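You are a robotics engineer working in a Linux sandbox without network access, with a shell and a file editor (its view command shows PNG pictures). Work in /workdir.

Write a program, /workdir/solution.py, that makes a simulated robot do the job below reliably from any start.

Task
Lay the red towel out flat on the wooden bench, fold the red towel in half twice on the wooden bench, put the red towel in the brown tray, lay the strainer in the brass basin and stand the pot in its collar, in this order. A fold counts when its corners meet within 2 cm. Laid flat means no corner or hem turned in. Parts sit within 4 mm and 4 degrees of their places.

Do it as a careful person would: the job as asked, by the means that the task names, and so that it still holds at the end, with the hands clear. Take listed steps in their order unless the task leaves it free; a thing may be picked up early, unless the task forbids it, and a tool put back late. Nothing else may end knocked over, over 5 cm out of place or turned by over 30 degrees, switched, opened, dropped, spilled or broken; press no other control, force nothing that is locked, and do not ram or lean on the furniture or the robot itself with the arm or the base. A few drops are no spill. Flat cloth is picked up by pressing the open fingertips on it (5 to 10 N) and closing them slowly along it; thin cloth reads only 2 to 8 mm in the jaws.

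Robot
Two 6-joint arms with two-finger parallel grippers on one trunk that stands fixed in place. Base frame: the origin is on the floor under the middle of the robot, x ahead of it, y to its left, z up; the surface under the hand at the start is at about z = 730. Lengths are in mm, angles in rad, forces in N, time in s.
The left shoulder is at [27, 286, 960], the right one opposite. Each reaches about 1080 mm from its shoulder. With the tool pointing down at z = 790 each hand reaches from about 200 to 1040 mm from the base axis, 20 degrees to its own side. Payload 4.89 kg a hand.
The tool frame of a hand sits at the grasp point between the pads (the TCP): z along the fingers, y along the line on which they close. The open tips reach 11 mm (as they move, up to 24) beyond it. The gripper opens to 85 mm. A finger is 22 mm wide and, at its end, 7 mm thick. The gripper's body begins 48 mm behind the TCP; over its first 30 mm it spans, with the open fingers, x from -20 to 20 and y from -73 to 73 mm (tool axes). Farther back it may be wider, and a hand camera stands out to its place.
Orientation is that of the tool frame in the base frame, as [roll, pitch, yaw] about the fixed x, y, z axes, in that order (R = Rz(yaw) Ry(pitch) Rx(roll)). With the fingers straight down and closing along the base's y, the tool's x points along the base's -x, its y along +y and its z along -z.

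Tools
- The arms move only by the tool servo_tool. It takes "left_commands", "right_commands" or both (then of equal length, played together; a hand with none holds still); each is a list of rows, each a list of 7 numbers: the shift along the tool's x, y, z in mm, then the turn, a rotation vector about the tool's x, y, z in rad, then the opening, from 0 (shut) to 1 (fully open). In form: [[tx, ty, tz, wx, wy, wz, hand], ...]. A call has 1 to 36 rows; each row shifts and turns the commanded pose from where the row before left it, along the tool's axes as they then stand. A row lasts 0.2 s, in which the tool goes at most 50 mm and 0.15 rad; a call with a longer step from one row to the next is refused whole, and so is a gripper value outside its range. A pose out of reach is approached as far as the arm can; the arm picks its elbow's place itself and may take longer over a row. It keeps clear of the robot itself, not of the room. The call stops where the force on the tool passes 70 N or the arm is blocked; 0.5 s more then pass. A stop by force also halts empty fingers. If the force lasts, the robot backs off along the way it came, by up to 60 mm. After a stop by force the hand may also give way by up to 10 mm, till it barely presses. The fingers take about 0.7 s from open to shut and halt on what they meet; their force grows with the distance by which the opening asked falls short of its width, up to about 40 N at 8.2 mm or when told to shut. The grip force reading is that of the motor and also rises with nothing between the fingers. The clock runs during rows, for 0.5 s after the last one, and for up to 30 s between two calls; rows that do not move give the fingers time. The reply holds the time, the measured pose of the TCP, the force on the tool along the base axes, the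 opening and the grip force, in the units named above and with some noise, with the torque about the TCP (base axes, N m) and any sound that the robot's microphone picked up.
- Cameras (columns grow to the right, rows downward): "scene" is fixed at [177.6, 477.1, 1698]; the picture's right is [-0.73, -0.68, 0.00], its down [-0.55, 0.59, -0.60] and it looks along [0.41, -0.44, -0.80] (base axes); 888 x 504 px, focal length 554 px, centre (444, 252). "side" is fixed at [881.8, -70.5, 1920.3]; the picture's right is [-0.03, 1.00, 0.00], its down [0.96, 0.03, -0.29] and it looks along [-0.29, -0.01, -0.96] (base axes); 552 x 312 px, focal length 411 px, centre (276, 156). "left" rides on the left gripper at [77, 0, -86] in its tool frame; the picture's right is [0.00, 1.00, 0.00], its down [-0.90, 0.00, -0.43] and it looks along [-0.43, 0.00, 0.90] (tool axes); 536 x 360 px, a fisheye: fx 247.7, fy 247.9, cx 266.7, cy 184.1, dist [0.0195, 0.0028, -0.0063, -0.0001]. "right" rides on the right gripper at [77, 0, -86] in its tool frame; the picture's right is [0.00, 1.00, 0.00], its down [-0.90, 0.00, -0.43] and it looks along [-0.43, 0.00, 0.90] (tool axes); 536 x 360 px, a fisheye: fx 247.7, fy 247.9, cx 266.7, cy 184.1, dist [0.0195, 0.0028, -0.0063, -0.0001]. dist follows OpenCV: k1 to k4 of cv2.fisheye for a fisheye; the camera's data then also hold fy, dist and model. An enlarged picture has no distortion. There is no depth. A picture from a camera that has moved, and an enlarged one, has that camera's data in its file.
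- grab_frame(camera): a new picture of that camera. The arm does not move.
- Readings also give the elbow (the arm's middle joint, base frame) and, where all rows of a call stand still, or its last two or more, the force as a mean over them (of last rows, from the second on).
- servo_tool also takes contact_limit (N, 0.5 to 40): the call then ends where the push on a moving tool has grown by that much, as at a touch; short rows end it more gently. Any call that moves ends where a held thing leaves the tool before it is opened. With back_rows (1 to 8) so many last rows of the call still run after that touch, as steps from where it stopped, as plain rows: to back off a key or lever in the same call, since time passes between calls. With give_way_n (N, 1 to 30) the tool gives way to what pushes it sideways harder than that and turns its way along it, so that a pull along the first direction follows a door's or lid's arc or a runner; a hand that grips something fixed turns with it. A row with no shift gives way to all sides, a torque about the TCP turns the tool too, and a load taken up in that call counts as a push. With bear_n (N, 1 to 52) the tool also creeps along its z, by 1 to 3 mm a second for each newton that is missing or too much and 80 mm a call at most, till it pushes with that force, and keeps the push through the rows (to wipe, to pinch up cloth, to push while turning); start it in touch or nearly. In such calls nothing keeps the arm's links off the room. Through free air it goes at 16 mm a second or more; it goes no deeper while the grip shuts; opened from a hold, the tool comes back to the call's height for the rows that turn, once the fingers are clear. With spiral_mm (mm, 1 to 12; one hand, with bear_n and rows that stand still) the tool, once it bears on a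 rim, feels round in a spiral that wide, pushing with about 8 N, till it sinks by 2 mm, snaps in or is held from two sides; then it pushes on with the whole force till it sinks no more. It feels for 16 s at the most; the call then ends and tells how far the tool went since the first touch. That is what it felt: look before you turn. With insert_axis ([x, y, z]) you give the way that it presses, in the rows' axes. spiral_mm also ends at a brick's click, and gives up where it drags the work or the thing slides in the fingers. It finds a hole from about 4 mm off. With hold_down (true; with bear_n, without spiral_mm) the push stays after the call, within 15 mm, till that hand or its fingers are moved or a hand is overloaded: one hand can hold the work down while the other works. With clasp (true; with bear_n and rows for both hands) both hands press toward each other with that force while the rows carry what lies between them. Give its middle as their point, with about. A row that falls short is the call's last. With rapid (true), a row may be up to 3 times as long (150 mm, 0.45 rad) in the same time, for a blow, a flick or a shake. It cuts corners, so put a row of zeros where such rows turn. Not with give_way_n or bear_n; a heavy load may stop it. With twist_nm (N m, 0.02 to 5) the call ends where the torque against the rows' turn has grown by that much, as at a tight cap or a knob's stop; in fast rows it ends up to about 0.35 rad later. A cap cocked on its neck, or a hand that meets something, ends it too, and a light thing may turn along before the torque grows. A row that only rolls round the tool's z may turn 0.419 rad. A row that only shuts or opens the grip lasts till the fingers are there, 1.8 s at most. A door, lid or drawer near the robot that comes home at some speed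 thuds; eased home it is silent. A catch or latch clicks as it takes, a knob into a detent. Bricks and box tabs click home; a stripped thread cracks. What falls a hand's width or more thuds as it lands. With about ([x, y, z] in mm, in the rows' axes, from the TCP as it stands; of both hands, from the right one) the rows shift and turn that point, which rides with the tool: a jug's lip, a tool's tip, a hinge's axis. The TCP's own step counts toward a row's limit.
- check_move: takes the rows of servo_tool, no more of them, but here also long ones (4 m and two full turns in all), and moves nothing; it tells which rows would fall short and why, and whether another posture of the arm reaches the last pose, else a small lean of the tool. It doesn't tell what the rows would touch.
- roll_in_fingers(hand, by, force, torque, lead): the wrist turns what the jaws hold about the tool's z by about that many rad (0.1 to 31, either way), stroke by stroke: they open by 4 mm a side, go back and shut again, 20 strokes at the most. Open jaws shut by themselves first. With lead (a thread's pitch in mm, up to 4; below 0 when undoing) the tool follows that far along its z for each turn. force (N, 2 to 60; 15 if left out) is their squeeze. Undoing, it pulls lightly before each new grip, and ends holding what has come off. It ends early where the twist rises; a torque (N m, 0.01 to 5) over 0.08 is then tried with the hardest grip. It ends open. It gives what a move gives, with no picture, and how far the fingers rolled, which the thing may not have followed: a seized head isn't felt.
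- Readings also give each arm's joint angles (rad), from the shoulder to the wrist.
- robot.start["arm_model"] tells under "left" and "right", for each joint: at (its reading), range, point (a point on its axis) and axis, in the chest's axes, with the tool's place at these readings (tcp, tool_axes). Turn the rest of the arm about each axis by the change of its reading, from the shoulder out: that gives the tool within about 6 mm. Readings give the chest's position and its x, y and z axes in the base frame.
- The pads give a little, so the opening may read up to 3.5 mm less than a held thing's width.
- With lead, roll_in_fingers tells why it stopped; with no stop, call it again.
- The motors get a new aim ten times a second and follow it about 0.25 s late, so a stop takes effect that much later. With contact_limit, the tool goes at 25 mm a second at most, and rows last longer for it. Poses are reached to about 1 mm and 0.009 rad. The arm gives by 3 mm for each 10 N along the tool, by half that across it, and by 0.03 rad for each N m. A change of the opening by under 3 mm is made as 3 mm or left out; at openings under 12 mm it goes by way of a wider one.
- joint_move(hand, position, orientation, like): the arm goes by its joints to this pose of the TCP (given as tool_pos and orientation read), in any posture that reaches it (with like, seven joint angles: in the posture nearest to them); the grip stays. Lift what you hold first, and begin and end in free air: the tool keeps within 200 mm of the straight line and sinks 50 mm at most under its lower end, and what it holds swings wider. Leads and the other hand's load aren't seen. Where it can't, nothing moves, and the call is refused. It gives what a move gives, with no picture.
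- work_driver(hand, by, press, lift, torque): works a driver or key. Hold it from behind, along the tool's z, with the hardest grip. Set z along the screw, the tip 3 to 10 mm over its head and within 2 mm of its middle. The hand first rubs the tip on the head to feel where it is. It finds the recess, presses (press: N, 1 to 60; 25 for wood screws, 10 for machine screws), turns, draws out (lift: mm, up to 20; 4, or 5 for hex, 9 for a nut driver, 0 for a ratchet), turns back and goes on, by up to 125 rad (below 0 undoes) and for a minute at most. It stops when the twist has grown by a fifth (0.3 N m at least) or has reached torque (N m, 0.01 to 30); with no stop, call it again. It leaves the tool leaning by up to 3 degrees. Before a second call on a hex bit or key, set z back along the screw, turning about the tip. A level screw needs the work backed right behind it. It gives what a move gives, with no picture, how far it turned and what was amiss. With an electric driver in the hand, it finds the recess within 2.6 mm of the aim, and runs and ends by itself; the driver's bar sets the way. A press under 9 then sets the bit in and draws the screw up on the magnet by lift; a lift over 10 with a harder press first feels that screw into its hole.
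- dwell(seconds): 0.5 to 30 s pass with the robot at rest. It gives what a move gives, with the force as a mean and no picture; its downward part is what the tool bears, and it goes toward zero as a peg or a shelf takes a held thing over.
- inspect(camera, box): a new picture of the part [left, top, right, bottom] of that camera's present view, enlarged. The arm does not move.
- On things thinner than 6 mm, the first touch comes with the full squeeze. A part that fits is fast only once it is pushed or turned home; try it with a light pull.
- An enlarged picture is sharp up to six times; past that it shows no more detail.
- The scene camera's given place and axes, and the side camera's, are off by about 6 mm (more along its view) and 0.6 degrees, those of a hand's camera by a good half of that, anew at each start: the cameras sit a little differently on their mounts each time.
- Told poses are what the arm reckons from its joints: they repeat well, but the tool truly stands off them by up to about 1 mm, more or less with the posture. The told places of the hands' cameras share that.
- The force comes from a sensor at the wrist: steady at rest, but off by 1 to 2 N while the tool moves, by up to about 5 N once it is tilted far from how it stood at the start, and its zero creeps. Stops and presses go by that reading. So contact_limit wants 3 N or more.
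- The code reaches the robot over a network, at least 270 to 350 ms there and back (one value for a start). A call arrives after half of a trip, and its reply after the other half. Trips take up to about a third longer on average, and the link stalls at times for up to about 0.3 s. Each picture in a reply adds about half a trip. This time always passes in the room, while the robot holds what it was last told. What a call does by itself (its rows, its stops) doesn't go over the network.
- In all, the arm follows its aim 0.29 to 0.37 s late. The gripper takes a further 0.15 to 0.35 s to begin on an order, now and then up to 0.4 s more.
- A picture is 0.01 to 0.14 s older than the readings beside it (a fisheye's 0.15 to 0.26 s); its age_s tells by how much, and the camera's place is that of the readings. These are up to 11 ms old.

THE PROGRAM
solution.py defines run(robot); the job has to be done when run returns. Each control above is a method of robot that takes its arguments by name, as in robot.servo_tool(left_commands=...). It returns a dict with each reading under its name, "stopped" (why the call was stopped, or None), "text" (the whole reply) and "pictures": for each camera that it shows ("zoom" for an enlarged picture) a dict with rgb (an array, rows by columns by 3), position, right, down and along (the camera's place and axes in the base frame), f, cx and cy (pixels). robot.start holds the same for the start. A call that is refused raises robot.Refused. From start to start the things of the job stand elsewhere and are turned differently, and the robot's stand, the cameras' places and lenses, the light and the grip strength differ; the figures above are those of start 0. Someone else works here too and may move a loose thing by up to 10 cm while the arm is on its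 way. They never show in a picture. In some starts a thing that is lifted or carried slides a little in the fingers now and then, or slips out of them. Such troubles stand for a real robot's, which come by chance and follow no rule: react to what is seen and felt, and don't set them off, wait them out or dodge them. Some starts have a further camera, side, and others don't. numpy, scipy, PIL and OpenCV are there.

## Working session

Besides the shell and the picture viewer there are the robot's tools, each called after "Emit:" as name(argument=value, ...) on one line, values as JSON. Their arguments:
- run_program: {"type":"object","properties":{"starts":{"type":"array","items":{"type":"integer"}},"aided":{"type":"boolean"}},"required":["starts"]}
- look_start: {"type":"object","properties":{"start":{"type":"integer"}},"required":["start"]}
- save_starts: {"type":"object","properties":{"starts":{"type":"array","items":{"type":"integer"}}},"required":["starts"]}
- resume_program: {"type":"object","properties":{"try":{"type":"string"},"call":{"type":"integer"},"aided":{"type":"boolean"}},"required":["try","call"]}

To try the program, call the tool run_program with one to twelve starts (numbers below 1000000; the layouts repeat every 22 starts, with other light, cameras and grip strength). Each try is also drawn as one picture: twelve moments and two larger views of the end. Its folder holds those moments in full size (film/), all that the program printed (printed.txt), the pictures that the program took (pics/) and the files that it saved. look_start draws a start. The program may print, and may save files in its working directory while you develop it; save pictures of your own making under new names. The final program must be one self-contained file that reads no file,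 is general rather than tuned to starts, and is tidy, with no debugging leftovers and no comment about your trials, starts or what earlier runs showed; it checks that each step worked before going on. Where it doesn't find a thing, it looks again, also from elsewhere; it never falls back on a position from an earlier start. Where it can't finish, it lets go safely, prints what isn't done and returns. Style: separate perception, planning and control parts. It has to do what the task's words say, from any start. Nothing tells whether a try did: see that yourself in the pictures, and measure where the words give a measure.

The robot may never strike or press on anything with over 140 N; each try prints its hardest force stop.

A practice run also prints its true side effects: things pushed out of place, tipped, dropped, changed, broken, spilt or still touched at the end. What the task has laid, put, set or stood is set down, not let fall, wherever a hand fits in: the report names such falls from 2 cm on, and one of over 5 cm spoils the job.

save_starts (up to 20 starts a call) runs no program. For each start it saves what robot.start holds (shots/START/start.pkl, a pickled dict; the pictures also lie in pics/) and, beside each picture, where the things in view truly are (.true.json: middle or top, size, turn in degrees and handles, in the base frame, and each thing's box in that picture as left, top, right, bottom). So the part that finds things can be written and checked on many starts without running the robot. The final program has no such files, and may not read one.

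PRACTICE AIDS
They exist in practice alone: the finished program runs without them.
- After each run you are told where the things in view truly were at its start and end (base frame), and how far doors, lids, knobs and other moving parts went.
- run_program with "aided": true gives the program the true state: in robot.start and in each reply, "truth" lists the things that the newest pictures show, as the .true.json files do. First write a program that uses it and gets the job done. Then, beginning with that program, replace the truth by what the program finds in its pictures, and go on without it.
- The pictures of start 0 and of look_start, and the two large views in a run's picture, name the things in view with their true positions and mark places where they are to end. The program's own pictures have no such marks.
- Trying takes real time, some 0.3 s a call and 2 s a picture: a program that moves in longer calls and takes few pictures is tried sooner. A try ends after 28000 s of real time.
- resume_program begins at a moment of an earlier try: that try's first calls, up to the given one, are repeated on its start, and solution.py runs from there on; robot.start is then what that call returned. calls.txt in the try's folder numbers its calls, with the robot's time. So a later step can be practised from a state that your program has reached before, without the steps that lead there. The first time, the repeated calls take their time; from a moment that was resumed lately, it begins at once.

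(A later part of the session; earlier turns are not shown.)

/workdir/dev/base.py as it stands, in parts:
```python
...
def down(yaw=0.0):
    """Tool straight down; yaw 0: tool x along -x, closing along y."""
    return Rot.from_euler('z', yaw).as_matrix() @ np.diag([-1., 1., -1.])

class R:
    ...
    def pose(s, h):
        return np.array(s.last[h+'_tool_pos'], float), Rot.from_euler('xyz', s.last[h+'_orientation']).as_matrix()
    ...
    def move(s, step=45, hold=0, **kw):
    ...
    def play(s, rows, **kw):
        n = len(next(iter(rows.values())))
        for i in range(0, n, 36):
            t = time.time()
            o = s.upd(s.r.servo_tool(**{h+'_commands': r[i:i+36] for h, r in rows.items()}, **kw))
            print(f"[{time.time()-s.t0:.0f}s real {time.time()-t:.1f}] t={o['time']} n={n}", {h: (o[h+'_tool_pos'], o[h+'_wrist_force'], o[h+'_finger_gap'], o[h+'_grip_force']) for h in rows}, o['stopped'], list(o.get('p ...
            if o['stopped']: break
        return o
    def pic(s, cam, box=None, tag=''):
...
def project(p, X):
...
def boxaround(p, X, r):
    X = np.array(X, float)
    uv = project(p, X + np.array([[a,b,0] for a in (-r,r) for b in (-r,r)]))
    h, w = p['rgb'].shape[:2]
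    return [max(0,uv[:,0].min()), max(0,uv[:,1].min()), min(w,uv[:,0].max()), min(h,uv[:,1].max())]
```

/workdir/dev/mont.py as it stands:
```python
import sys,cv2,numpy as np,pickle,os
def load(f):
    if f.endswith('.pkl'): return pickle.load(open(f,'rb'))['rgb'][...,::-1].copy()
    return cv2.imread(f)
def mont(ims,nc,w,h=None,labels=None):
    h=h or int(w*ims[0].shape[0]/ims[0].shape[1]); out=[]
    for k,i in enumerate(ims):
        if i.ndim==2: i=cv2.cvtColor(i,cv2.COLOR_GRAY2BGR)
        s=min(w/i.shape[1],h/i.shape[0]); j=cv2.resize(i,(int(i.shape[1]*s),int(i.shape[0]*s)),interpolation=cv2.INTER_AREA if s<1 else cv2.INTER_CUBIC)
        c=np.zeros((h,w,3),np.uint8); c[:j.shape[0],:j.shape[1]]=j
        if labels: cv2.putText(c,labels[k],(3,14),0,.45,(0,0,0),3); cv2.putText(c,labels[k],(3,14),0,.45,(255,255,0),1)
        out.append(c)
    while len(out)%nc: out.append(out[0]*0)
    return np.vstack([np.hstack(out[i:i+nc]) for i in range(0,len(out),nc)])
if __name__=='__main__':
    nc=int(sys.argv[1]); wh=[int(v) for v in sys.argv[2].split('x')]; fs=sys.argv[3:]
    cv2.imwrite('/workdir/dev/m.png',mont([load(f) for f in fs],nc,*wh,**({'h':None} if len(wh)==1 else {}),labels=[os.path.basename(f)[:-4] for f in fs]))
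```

View /workdir/dev/m.png

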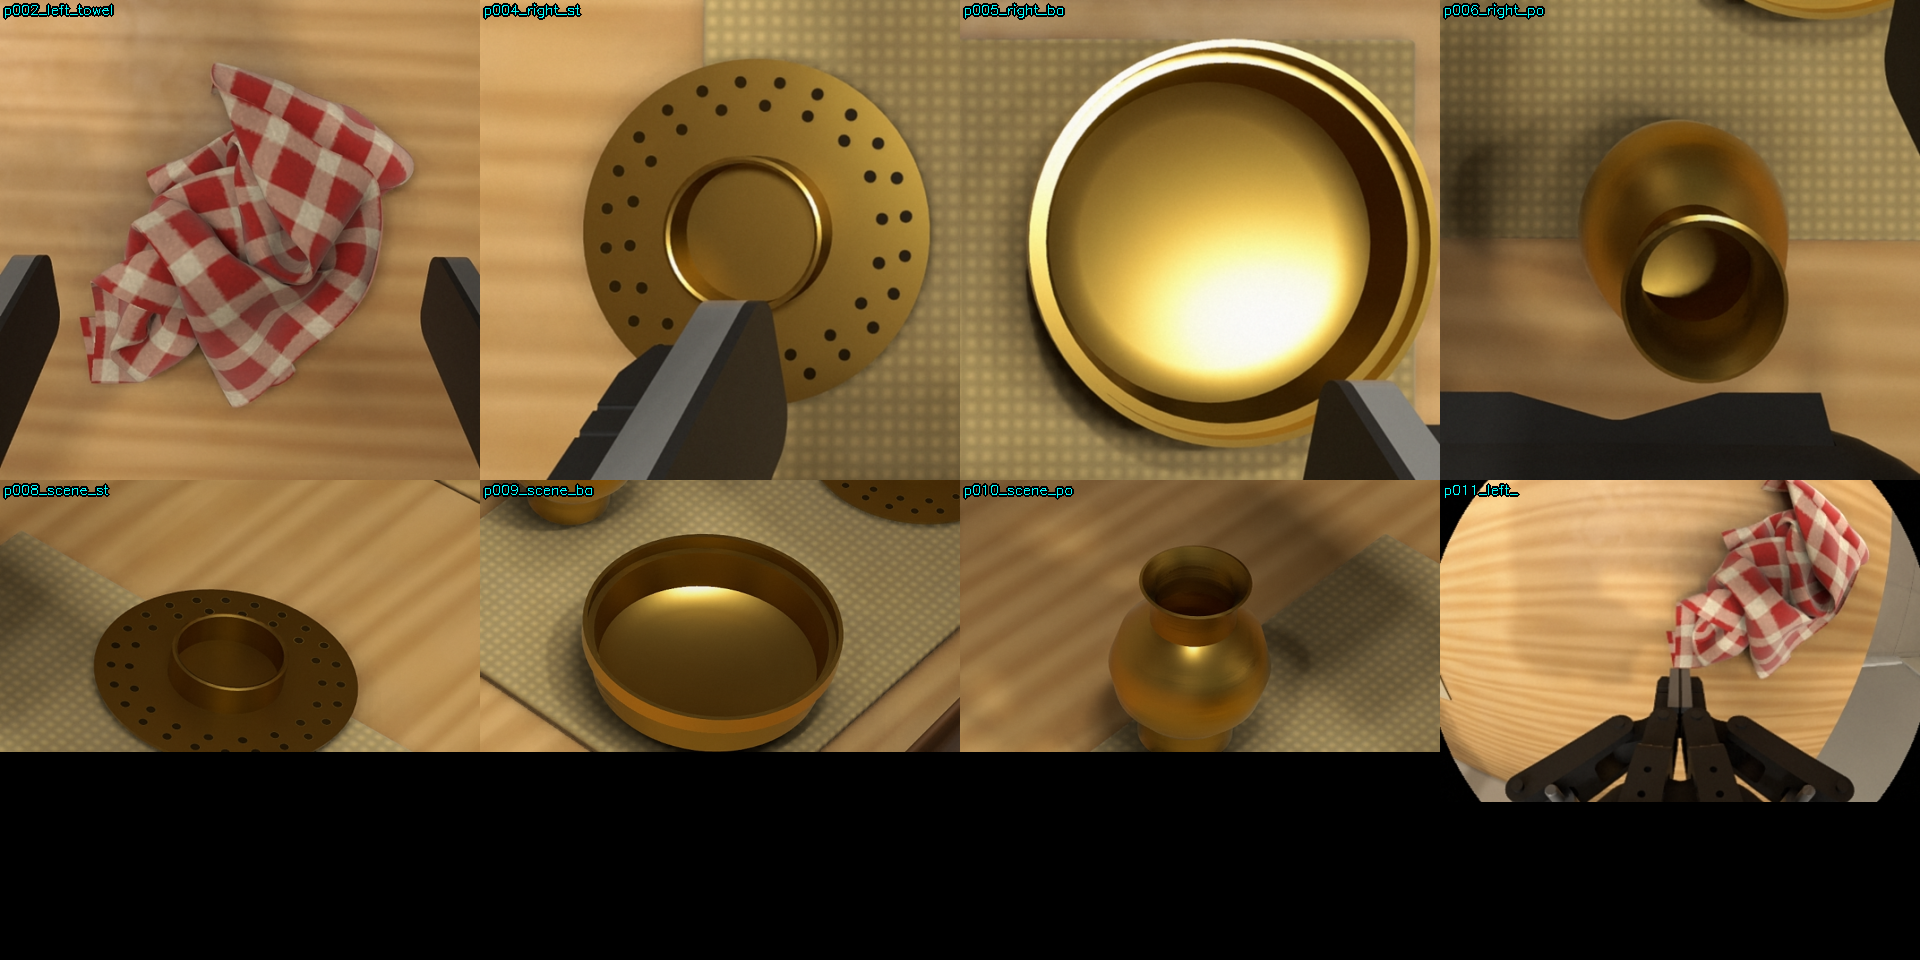

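```bash
cd /workdir && sed -i 's/print(f"\[{time.time()-s.t0:.0f}s real {time.time()-t:.1f}\] t={o\[.time.\]} n={n}", {h: (o\[h+._tool_pos.\], o\[h+._wrist_force.\], o\[h+._finger_gap.\], o\[h+._grip_force.\]) for h in rows}, o\[.stopped.\], list(o.get(.pictures., {})))/print(f"[{time.time()-s.t0:.0f}] t={o['"'"'time'"'"']}", *[f"{h[0]} {o[h+'"'"'_tool_pos'"'"']} F{o[h+'"'"'_wrist_force'"'"']} g{o[h+'"'"'_finger_gap'"'"']}" for h in rows], (o["stopped"] or "")[:60])/' dev/base.py && grep -n "t0:.0f" dev/base.py
cat > dev/e2.py <<'E'
def tip(gap):
    return float(np.interp(gap, [0, 20, 40, 60, 85], [24, 23.5, 22, 18.5, 11]))
def pinch(r, h, xy, yaw, gap=60, n=14, f=8):
    p, _ = r.pose(h)
    r.move(**{h: ([xy[0], xy[1], max(p[2], 840) if np.hypot(*(p[:2]-xy[:2])) < 1 else 840], down(yaw), gap/85)})
    r.move(**{h: ([xy[0], xy[1], 730+tip(gap)+12], down(yaw))}, step=25)
    o = r.play({h: [[0,0,0,0,0,0,gap/85]]*3}, bear_n=f)
    o = r.play({h: [[0,0,0,0,0,0,float(g)] for g in np.linspace(gap/85, 0, n)]}, bear_n=f)
    r.grip[h] = 0
    o = r.move(**{h: ([xy[0], xy[1], 830], down(yaw))}, step=25)
    return o[h+'_finger_gap']
def run(robot):
    r = R(robot)
    T = r.truth
    tw = np.array(T['red towel']['centre'])
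    tilt = down() @ Rot.from_euler('y', 0.444).as_matrix()
    r.move(right=([500, -400, 1050], down()))
    pinch(r, 'left', tw, 0)
    r.pic('left')
    r.move(left=([650, 330, 1200], down()))
    r.move(left=([600, 0, 1200], down()), hold=5)
    r.pic('left'); r.pic('right'); r.pic('scene'); print(r.truth['red towel'])
    low = min(c[2] for c in r.truth['red towel']['own_corners']); L = 1200-low
    r.move(left=([600, 0, 730+L], down()), step=30)
    r.move(left=([600, L+40, 775], down()), step=25)
    r.move(left=(None, None, .5), hold=3)
    r.move(left=([600, L+40, 900], down()))
    r.move(left=([600, L/2, 1050], tilt, 1))
    p = r.pic('left'); r.pic('left', boxaround(p, [600, L/2, 730], 250)); print(r.truth['red towel'])
    cs = np.array(r.truth['red towel']['own_corners']); k = cs[np.argmin(cs[:,1])]
    g = pinch(r, 'left', k+[0,15,0], 0)
    r.pic('left')
    r.move(left=([600, 50, 1300], down()), hold=5)
    r.pic('left'); r.pic('right'); r.pic('scene'); print(r.truth['red towel'])
E
cat dev/base.py dev/e2.py > solution.py
```

```text
47:            print(f"[{time.time()-s.t0:.0f}] t={o['time']}", *[f"{h[0]} {o[h+'_tool_pos']} F{o[h+'_wrist_force']} g{o[h+'_finger_gap']}" for h in rows], (o["stopped"] or "")[:60])
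```

Emit:
run_program(starts=[22], aided=true)

```text
start 22: the program ran to its end; ended at 53 s after 29 calls; force stops 0; side effects: gamchha is still touched; picture: runs/004_start22/film.png
truly, at the start (base frame, mm): red towel middle [654.0, 333.0, 752.0], its own corners [[706.0, 233.0, 731.0], [629.0, 354.0, 731.0], [566.0, 313.0, 731.0], [742.0, 354.0, 731.0]], 20% lying open; wooden bench top [728.0, -120.0, 730.0], turned 90.0 degrees; towel tray top [451.0, -402.0, 735.0], turned -88.0 degrees; brass basin middle [680.0, -301.0, 755.0], turned -90.0 degrees; brass strainer middle [707.0, -528.0, 744.0], turned 36.0 degrees; brass water pot middle [827.0, -356.0, 783.0], turned 158.0 degrees; reed mat middle [728.0, -385.0, 732.0], turned -90.0 degrees; brown tray middle [451.0, -402.0, 741.0], turned -88.0 degrees
truly, at the end (base frame, mm): red towel middle [605.0, 56.0, 1060.0], its own corners [[598.0, 72.0, 925.0], [595.0, 49.0, 1316.0], [496.0, 51.0, 1060.0], [612.0, 43.0, 822.0]], 12% lying open; wooden bench top [728.0, -120.0, 730.0], turned 90.0 degrees; towel tray top [451.0, -402.0, 735.0], turned -88.0 degrees; brass basin middle [680.0, -301.0, 755.0], turned -90.0 degrees; brass strainer middle [707.0, -528.0, 744.0], turned 36.0 degrees; brass water pot middle [827.0, -356.0, 783.0], turned 158.0 degrees; brown tray middle [451.0, -402.0, 741.0], turned -88.0 degrees; reed mat middle [728.0, -385.0, 732.0], turned -90.0 degrees
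[1] t=1.9 r [500.1, -399.7, 1049.8] F[0.5, -0.8, 0.1] g85.1 
[2] t=3.8 l [653.6, 333.1, 840.7] F[0.0, -0.4, 0.7] g60.5 
[6] t=5.6 l [654.5, 333.2, 760.7] F[0.2, 0.5, 1.6] g60.5 
[12] t=7.2 l [654.5, 333.4, 757.3] F[-0.6, 0.5, 3.2] g60.5 
[34] t=12.4 l [655.3, 332.5, 767.2] F[-1.0, -0.8, 12.1] g9.5 
[42] t=14.0 l [653.7, 333.6, 825.2] F[-0.2, 0.6, -0.3] g7.9 
pic 1 left  (360, 536, 3) real 2.0 t=None
[54] t=17.3 l [649.7, 330.2, 1199.1] F[0.4, 0.3, -0.3] g7.9 
[66] t=20.9 l [601.3, -1.0, 1200.2] F[-0.2, 0.6, -0.4] g7.9 
pic 2 left  (360, 536, 3) real 2.3 t=None
pic 3 right  (360, 536, 3) real 2.5 t=None
pic 4 scene  (504, 888, 3) real 2.4 t=None
{'name': 'red towel', 'centre': [595.0, -1.0, 1159.0], 'corners': [[493.0, -15.0, 1081.0], [670.0, -45.0, 1130.0], [684.0, 14.0, 1188.0], [537.0, 70.0, 1105.0]], 'top_z': 1217.0, 'own_corners': [[660.0, 12.0, 1076.0], [525.0, -47.0, 1050.0], [520.0, -42.0, 1155.0], [638.0, 48.0, 1172.0]], 'lies_open': 0.15}
[84] t=25.4 l [601.0, 0.4, 880.0] F[0.0, 0.5, -0.3] g7.9 
[96] t=28.4 l [599.2, 190.7, 776.1] F[0.2, -0.2, 1.1] g7.9 
[103] t=30.6 l [599.2, 190.6, 776.4] F[0.0, 0.2, 0.4] g43.2 
[106] t=32.2 l [599.5, 190.3, 899.2] F[0.0, 0.3, -0.1] g43.2 
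[107] t=34.1 l [600.5, 75.0, 1050.4] F[-0.3, -0.4, 0.4] g85.1 
pic 5 left  (360, 536, 3) real 2.2 t=None
pic 6 left  (536, 536, 3) real 1.1 t=None
{'name': 'red towel', 'centre': [594.0, 177.0, 747.0], 'corners': [[489.0, 192.0, 731.0], [522.0, 56.0, 732.0], [700.0, 112.0, 733.0], [634.0, 263.0, 735.0]], 'top_z': 787.0, 'own_corners': [[656.0, 107.0, 731.0], [522.0, 56.0, 732.0], [504.0, 143.0, 745.0], [639.0, 239.0, 731.0]], 'lies_open': 0.23}
[111] t=37.1 l [521.3, 70.1, 840.1] F[0.2, 0.1, 0.4] g59.9 
[113] t=38.9 l [521.7, 70.8, 760.3] F[-0.5, 0.2, 0.4] g60.5 
[116] t=40.5 l [521.7, 71.0, 752.7] F[0.2, 0.0, 0.2] g60.5 
[125] t=45.1 l [522.3, 71.2, 755.5] F[0.7, 0.7, 6.9] g2.0 
[128] t=46.6 l [522.2, 71.4, 826.6] F[0.1, 0.2, 0.4] g2.0 
pic 7 left  (360, 536, 3) real 1.8 t=None
[140] t=51.3 l [599.3, 49.6, 1299.5] F[-0.4, -0.2, -0.3] g2.0 
pic 8 left  (360, 536, 3) real 1.4 t=None
pic 9 right  (360, 536, 3) real 1.7 t=None
pic 10 scene  (504, 888, 3) real 1.8 t=None
{'name': 'red towel', 'centre': [605.0, 53.0, 1060.0], 'corners': [[525.0, 89.0, 975.0], [523.0, -4.0, 1055.0], [695.0, 34.0, 886.0], [680.0, 98.0, 908.0]], 'top_z': 1316.0, 'own_corners': [[596.0, 66.0, 925.0], [595.0, 49.0, 1316.0], [507.0, 36.0, 1057.0], [610.0, 37.0, 822.0]], 'lies_open': 0.12}
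```

```bash
cd /workdir; d=$(ls -d runs/* | tail -1); cd $d; cat printed.txt | cut -c1-330; python3 ../../dev/mont.py 4 480x400 p0*.pkl
```

```text
[1] t=1.9 r [500.1, -399.7, 1049.8] F[0.5, -0.8, 0.1] g85.1 
[2] t=3.8 l [653.6, 333.1, 840.7] F[0.0, -0.4, 0.7] g60.5 
[6] t=5.6 l [654.5, 333.2, 760.7] F[0.2, 0.5, 1.6] g60.5 
[12] t=7.2 l [654.5, 333.4, 757.3] F[-0.6, 0.5, 3.2] g60.5 
[34] t=12.4 l [655.3, 332.5, 767.2] F[-1.0, -0.8, 12.1] g9.5 
[42] t=14.0 l [653.7, 333.6, 825.2] F[-0.2, 0.6, -0.3] g7.9 
pic 1 left  (360, 536, 3) real 2.0 t=None
[54] t=17.3 l [649.7, 330.2, 1199.1] F[0.4, 0.3, -0.3] g7.9 
[66] t=20.9 l [601.3, -1.0, 1200.2] F[-0.2, 0.6, -0.4] g7.9 
pic 2 left  (360, 536, 3) real 2.3 t=None
pic 3 right  (360, 536, 3) real 2.5 t=None
pic 4 scene  (504, 888, 3) real 2.4 t=None
{'name': 'red towel', 'centre': [595.0, -1.0, 1159.0], 'corners': [[493.0, -15.0, 1081.0], [670.0, -45.0, 1130.0], [684.0, 14.0, 1188.0], [537.0, 70.0, 1105.0]], 'top_z': 1217.0, 'own_corners': [[660.0, 12.0, 1076.0], [525.0, -47.0, 1050.0], [520.0, -42.0, 1155.0], [638.0, 48.0, 1172.0]], 'lies_open': 0.15}
[84] t=25.4 l [601.0, 0.4, 880.0] F[0.0, 0.5, -0.3] g7.9 
[96] t=28.4 l [599.2, 190.7, 776.1] F[0.2, -0.2, 1.1] g7.9 
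[103] t=30.6 l [599.2, 190.6, 776.4] F[0.0, 0.2, 0.4] g43.2 
[106] t=32.2 l [599.5, 190.3, 899.2] F[0.0, 0.3, -0.1] g43.2 
[107] t=34.1 l [600.5, 75.0, 1050.4] F[-0.3, -0.4, 0.4] g85.1 
pic 5 left  (360, 536, 3) real 2.2 t=None
pic 6 left  (536, 536, 3) real 1.1 t=None
{'name': 'red towel', 'centre': [594.0, 177.0, 747.0], 'corners': [[489.0, 192.0, 731.0], [522.0, 56.0, 732.0], [700.0, 112.0, 733.0], [634.0, 263.0, 735.0]], 'top_z': 787.0, 'own_corners': [[656.0, 107.0, 731.0], [522.0, 56.0, 732.0], [504.0, 143.0, 745.0], [639.0, 239.0, 731.0]], 'lies_open': 0.23}
[111] t=37.1 l [521.3, 70.1, 840.1] F[0.2, 0.1, 0.4] g59.9 
[113] t=38.9 l [521.7, 70.8, 760.3] F[-0.5, 0.2, 0.4] g60.5 
[116] t=40.5 l [521.7, 71.0, 752.7] F[0.2, 0.0, 0.2] g60.5 
[125] t=45.1 l [522.3, 71.2, 755.5] F[0.7, 0.7, 6.9] g2.0 
[128] t=46.6 l [522.2, 71.4, 826.6] F[0.1, 0.2, 0.4] g2.0 
pic 7 left  (360, 536, 3) real 1.8 t=None
[140] t=51.3 l [599.3, 49.6, 1299.5] F[-0.4, -0.2, -0.3] g2.0 
pic 8 left  (360, 536, 3) real 1.4 t=None
pic 9 right  (360, 536, 3) real 1.7 t=None
pic 10 scene  (504, 888, 3) real 1.8 t=None
{'name': 'red towel', 'centre': [605.0, 53.0, 1060.0], 'corners': [[525.0, 89.0, 975.0], [523.0, -4.0, 1055.0], [695.0, 34.0, 886.0], [680.0, 98.0, 908.0]], 'top_z': 1316.0, 'own_corners': [[596.0, 66.0, 925.0], [595.0, 49.0, 1316.0], [507.0, 36.0, 1057.0], [610.0, 37.0, 822.0]], 'lies_open': 0.12}
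```

View /workdir/dev/m.png

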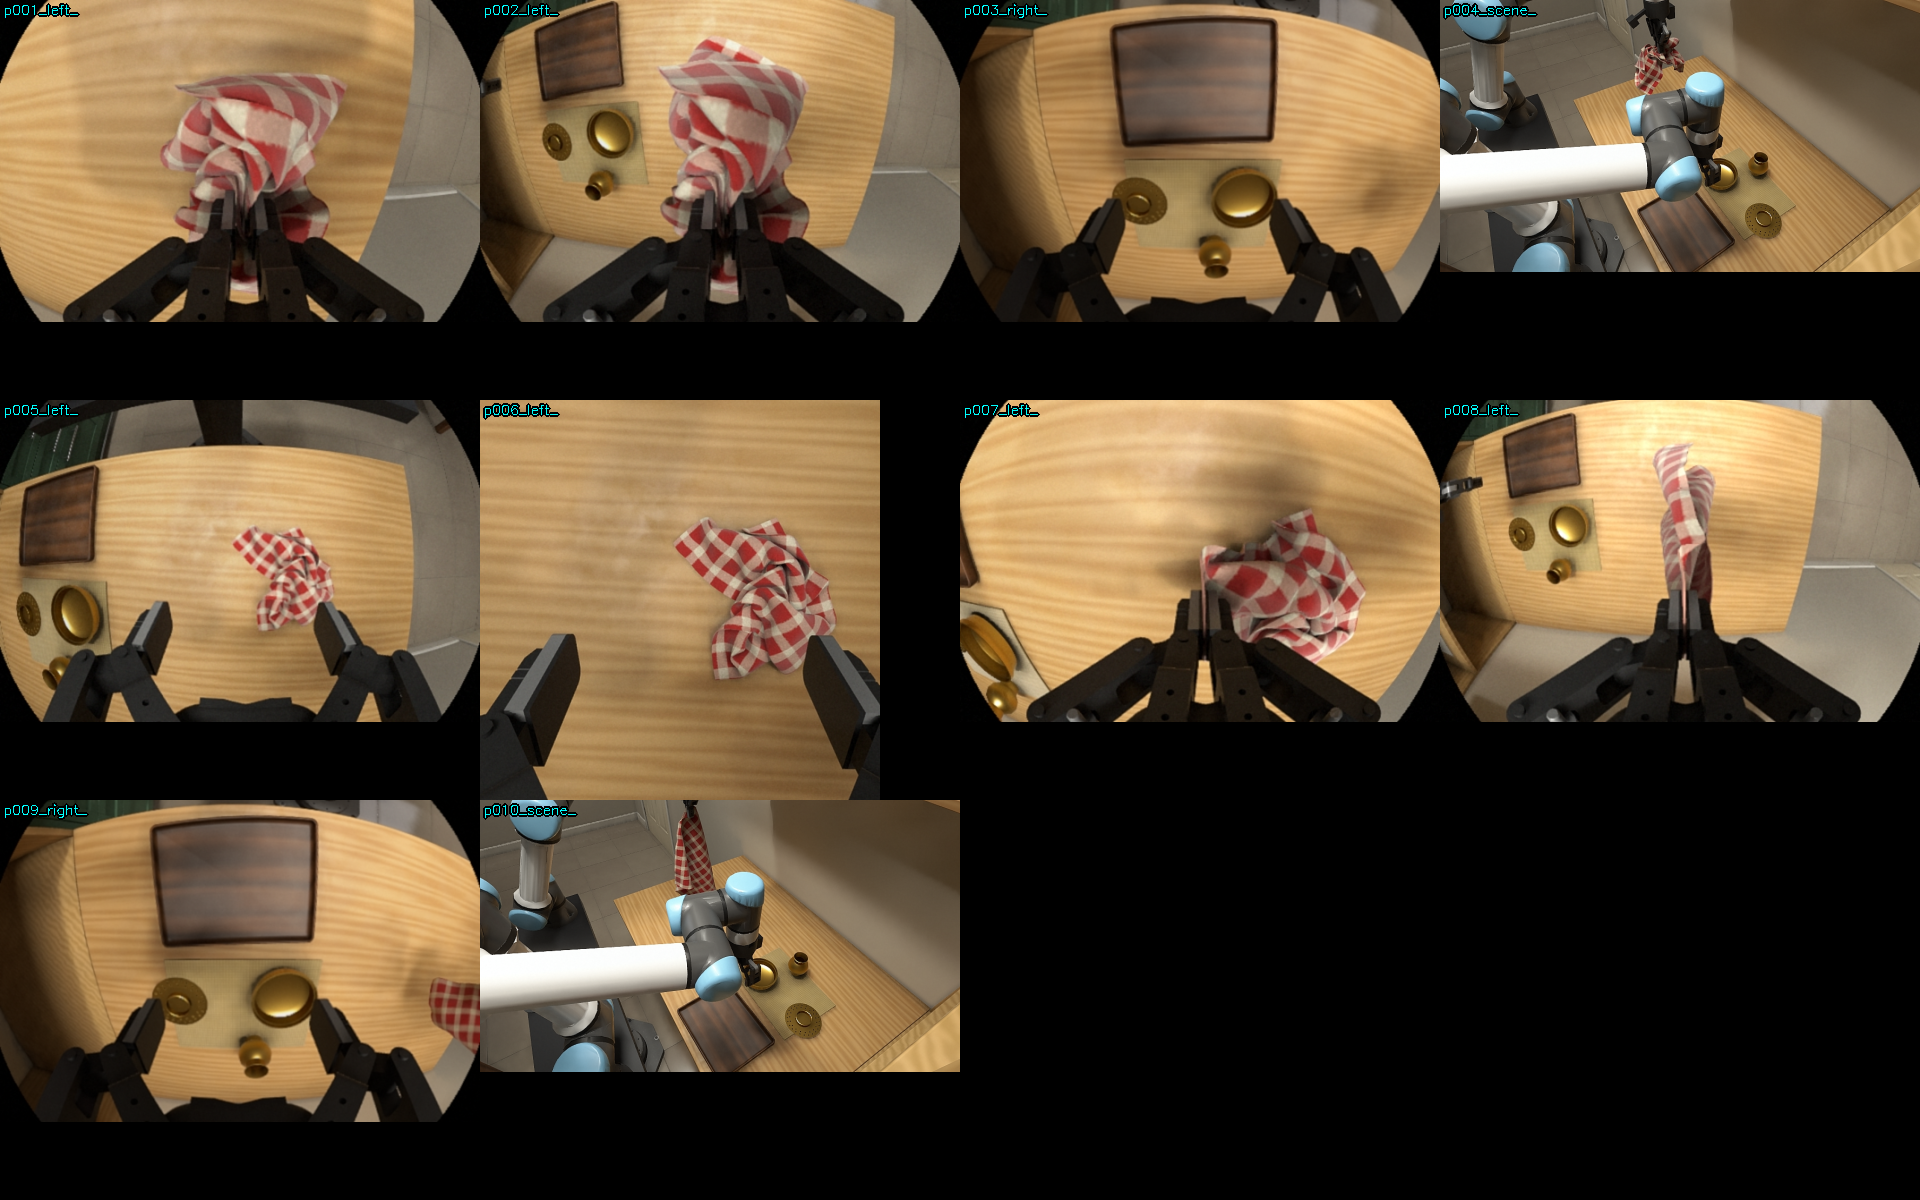

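```bash
cd /workdir && cat > dev/seg0.py <<'E'
import sys; sys.path.insert(0,'dev')
from base import *
from mont import mont
import glob
def ortho(p, c, half, res=1.0, z=731):
    xs = c[0]+np.arange(-half[0], half[0], res); ys = c[1]+np.arange(-half[1], half[1], res)
    X = np.stack([*np.meshgrid(xs, ys, indexing='ij'), np.full((len(xs), len(ys)), z)], -1)
    uv = project(p, X).astype(np.float32)
    return cv2.remap(p['rgb'], uv[...,0], uv[...,1], cv2.INTER_LINEAR)
if __name__=='__main__':
    ims=[]
    for n in list(range(0,24)):
        s=pickle.load(open(f'shots/{n}/start.pkl','rb'))
        im=s['pictures']['left']['rgb']
        L=np.log(cv2.GaussianBlur(im.astype(np.float32),(0,0),.8)+4)
        gb=L[...,1]-L[...,2]; rg=L[...,0]-L[...,1]
        w=np.median(gb[40:200,100:330]); print(n, im.shape, np.median(im[40:200,100:330].reshape(-1,3),0), w.round(2), s['pictures']['left']['f'], s['pictures']['right']['f'],s['pictures']['right'].get('model'))
        ims+= [im[...,::-1], np.clip(200+(gb-w)*400,0,255).astype(np.uint8)]
    cv2.imwrite('dev/m.png',mont(ims,6,320))
E
python3 dev/seg0.py
```

```text
0 (360, 536, 3) [219. 174. 115.] 0.41 247.7 247.7 fisheye
1 (360, 536, 3) [198. 157. 103.] 0.4 247.7 247.7 fisheye
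2 (360, 536, 3) [169. 140.  99.] 0.34 247.7 247.7 fisheye
3 (360, 536, 3) [214. 168. 114.] 0.38 247.7 247.7 fisheye
4 (360, 536, 3) [239. 163.  97.] 0.5 247.7 247.7 fisheye
5 (360, 536, 3) [223. 164. 109.] 0.4 247.7 247.7 fisheye
6 (360, 536, 3) [180. 140.  97.] 0.35 247.7 247.7 fisheye
7 (360, 536, 3) [184. 150. 108.] 0.32 247.7 247.7 fisheye
8 (360, 536, 3) [199. 152.  98.] 0.43 247.7 247.7 fisheye
9 (360, 536, 3) [214. 178. 128.] 0.31 247.7 247.7 fisheye
10 (360, 536, 3) [229. 186. 132.] 0.33 247.7 247.7 fisheye
11 (360, 536, 3) [213. 162. 108.] 0.41 247.7 247.7 fisheye
12 (360, 536, 3) [184. 145.  99.] 0.36 247.7 247.7 fisheye
13 (360, 536, 3) [252. 191. 121.] 0.44 247.7 247.7 fisheye
14 (360, 536, 3) [239. 182. 122.] 0.4 247.7 247.7 fisheye
15 (360, 536, 3) [188. 142.  87.] 0.47 247.7 247.7 fisheye
16 (360, 536, 3) [201. 156. 103.] 0.4 247.7 247.7 fisheye
17 (360, 536, 3) [230. 182. 110.] 0.48 247.7 247.7 fisheye
18 (360, 536, 3) [225. 173. 110.] 0.45 247.7 247.7 fisheye
19 (360, 536, 3) [204. 159. 105.] 0.41 247.7 247.7 fisheye
20 (360, 536, 3) [248. 178. 110.] 0.47 247.7 247.7 fisheye
21 (360, 536, 3) [254. 203. 131.] 0.42 247.7 247.7 fisheye
22 (360, 536, 3) [218. 176. 120.] 0.37 247.7 247.7 fisheye
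23 (360, 536, 3) [247. 201. 146.] 0.31 247.7 247.7 fisheye
```

View /workdir/dev/m.png

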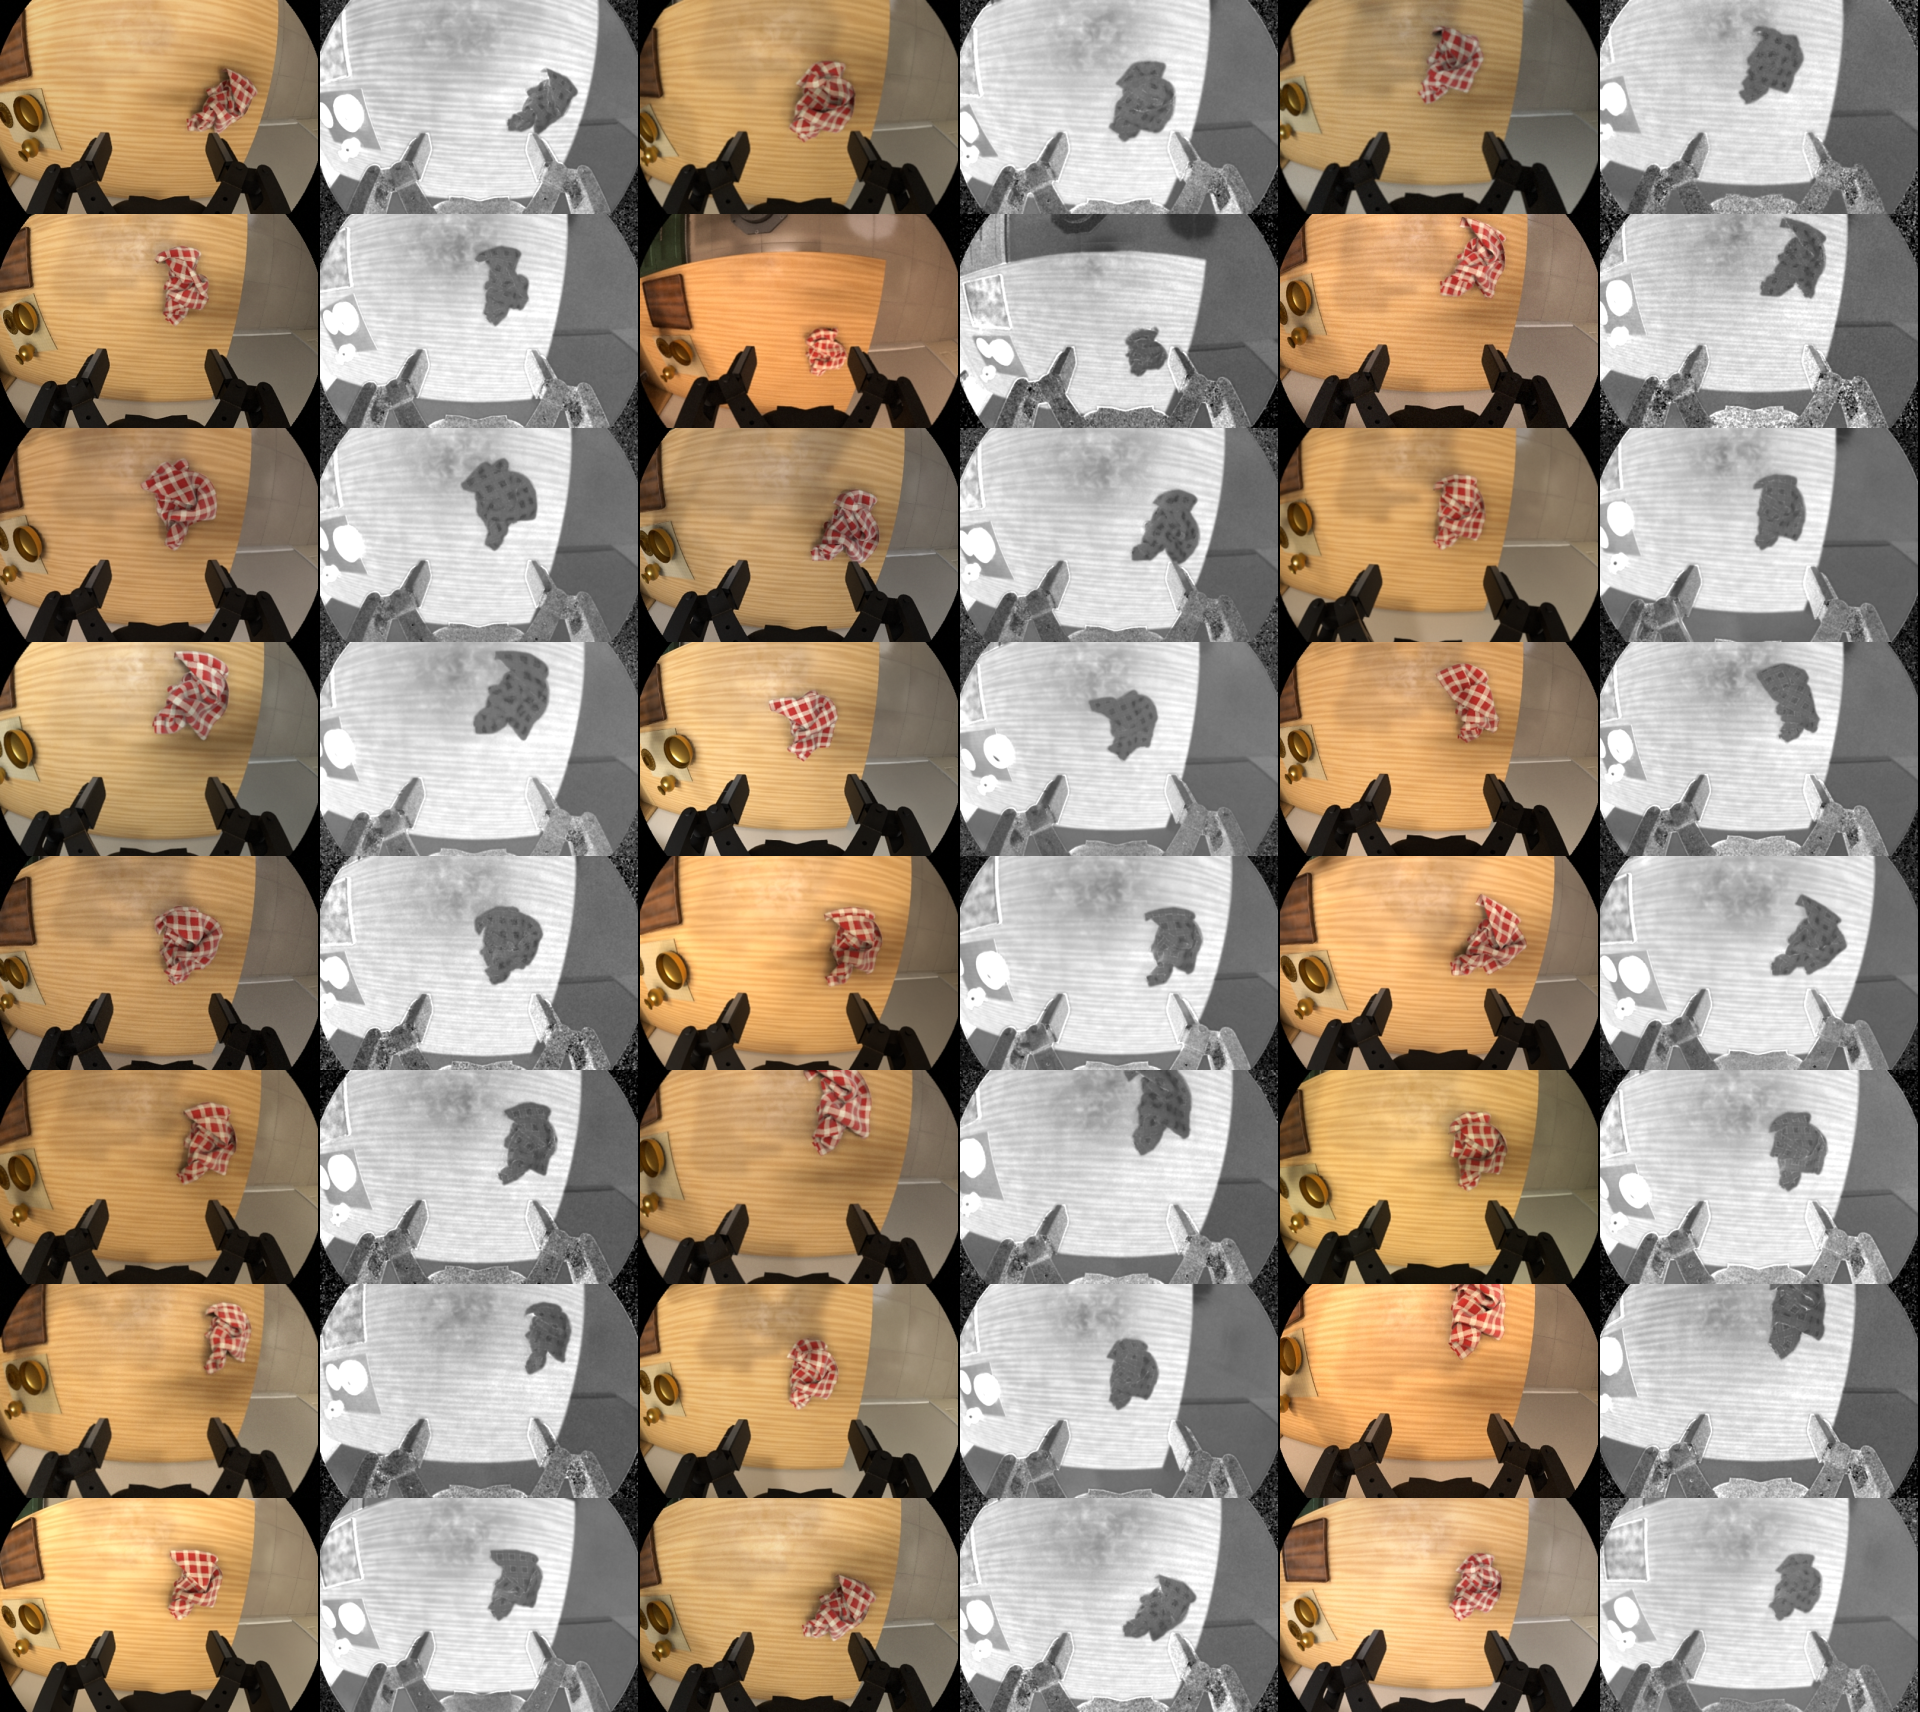

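```bash
cd /workdir && python3 dev/mont.py 2 888 shots/1/pics/000_scene.png shots/8/pics/000_scene.png shots/11/pics/000_scene.png shots/10/pics/000_scene.png shots/3/pics/000_scene.png shots/2/pics/000_scene.png
```

```text
(no output)
```

View /workdir/dev/m.png

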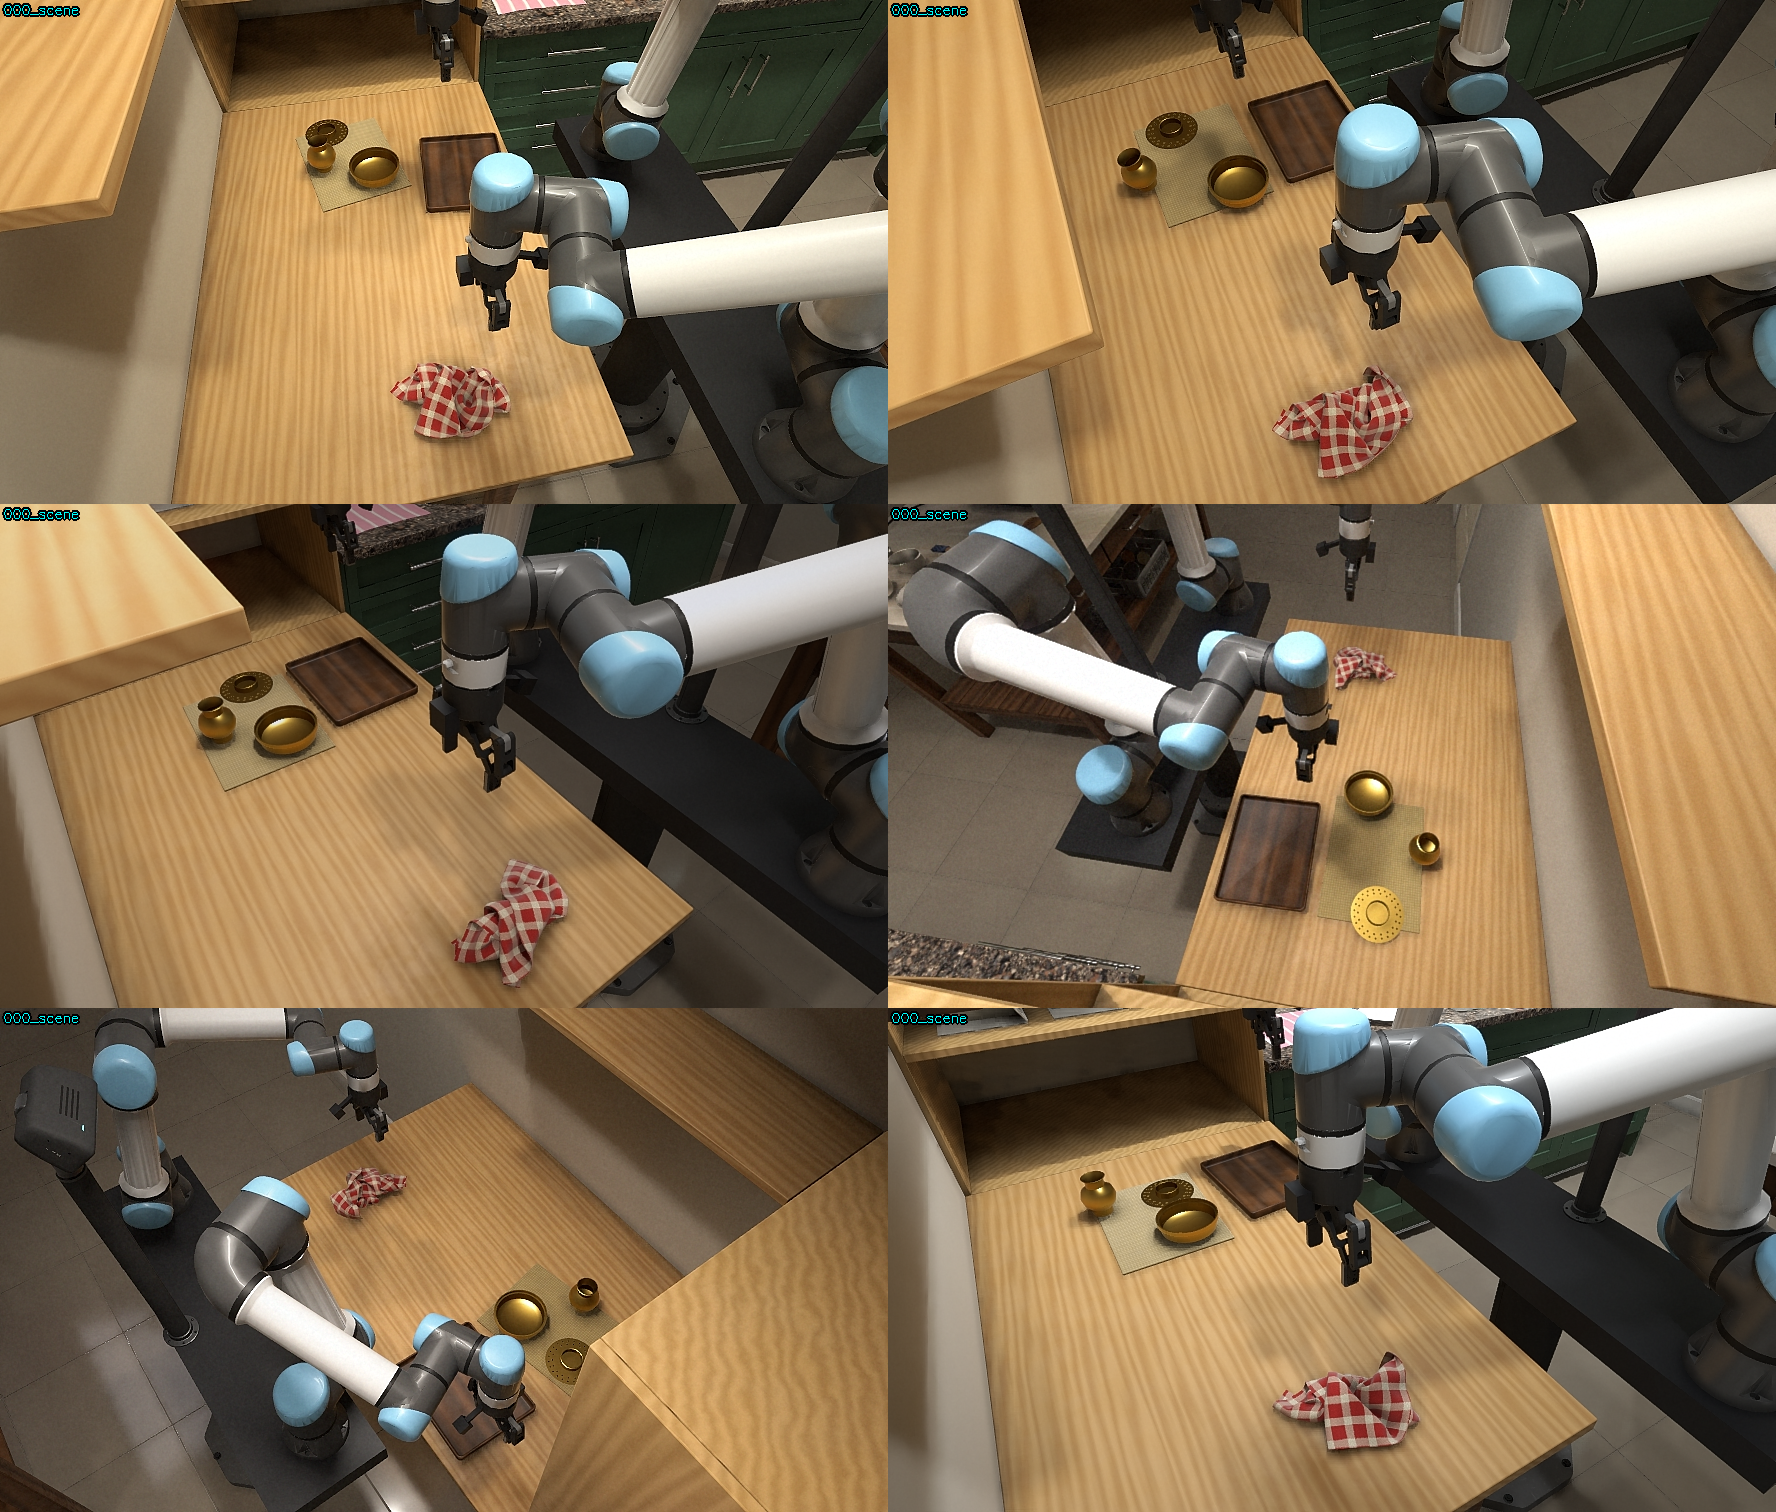

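```bash
cd /workdir && python3 - <<'E'
import pickle,numpy as np
B={1:(728,-270),8:(678,-270),11:(678,-320),10:(678,-170),3:(678,-270),2:(678,-270)}
def ray(n,u,v):
    p=pickle.load(open(f'shots/{n}/start.pkl','rb'))['pictures']['scene']
    d=p['along']+p['right']*(u-p['cx'])/p['f']+p['down']*(v-p['cy'])/p['f']
    return p['position']-[*B[n],0],d/np.linalg.norm(d)
def tri(L):
    A=0;b=0
    for o,d in L: M=np.eye(3)-np.outer(d,d);A=A+M;b=b+M@o
    return np.linalg.solve(A,b)
print(tri([ray(1,100,195),ray(8,1092-888,331),ray(11,243,607-504)]))
print(tri([ray(1,112,214),ray(8,1103-888,346),ray(11,250,642-504)]))
for n,u,v in [(1,223,111),(1,478,82),(2,968-888,1195-1008),(2,1268-888,1122-1008)]:
    o,d=ray(n,u,v); print(o+d*(730-o[2])/d[2])
E
```

```text
[ 159.62983537  530.51792399 1442.19622651]
[ 160.84173036  530.43862044 1422.75920989]
[ 401.83361753 -599.92819647  730.        ]
[-423.20729591 -602.57002802  730.        ]
[ 417.53443256 -649.92571111  730.        ]
[-423.49428679 -660.71340117  730.        ]
```

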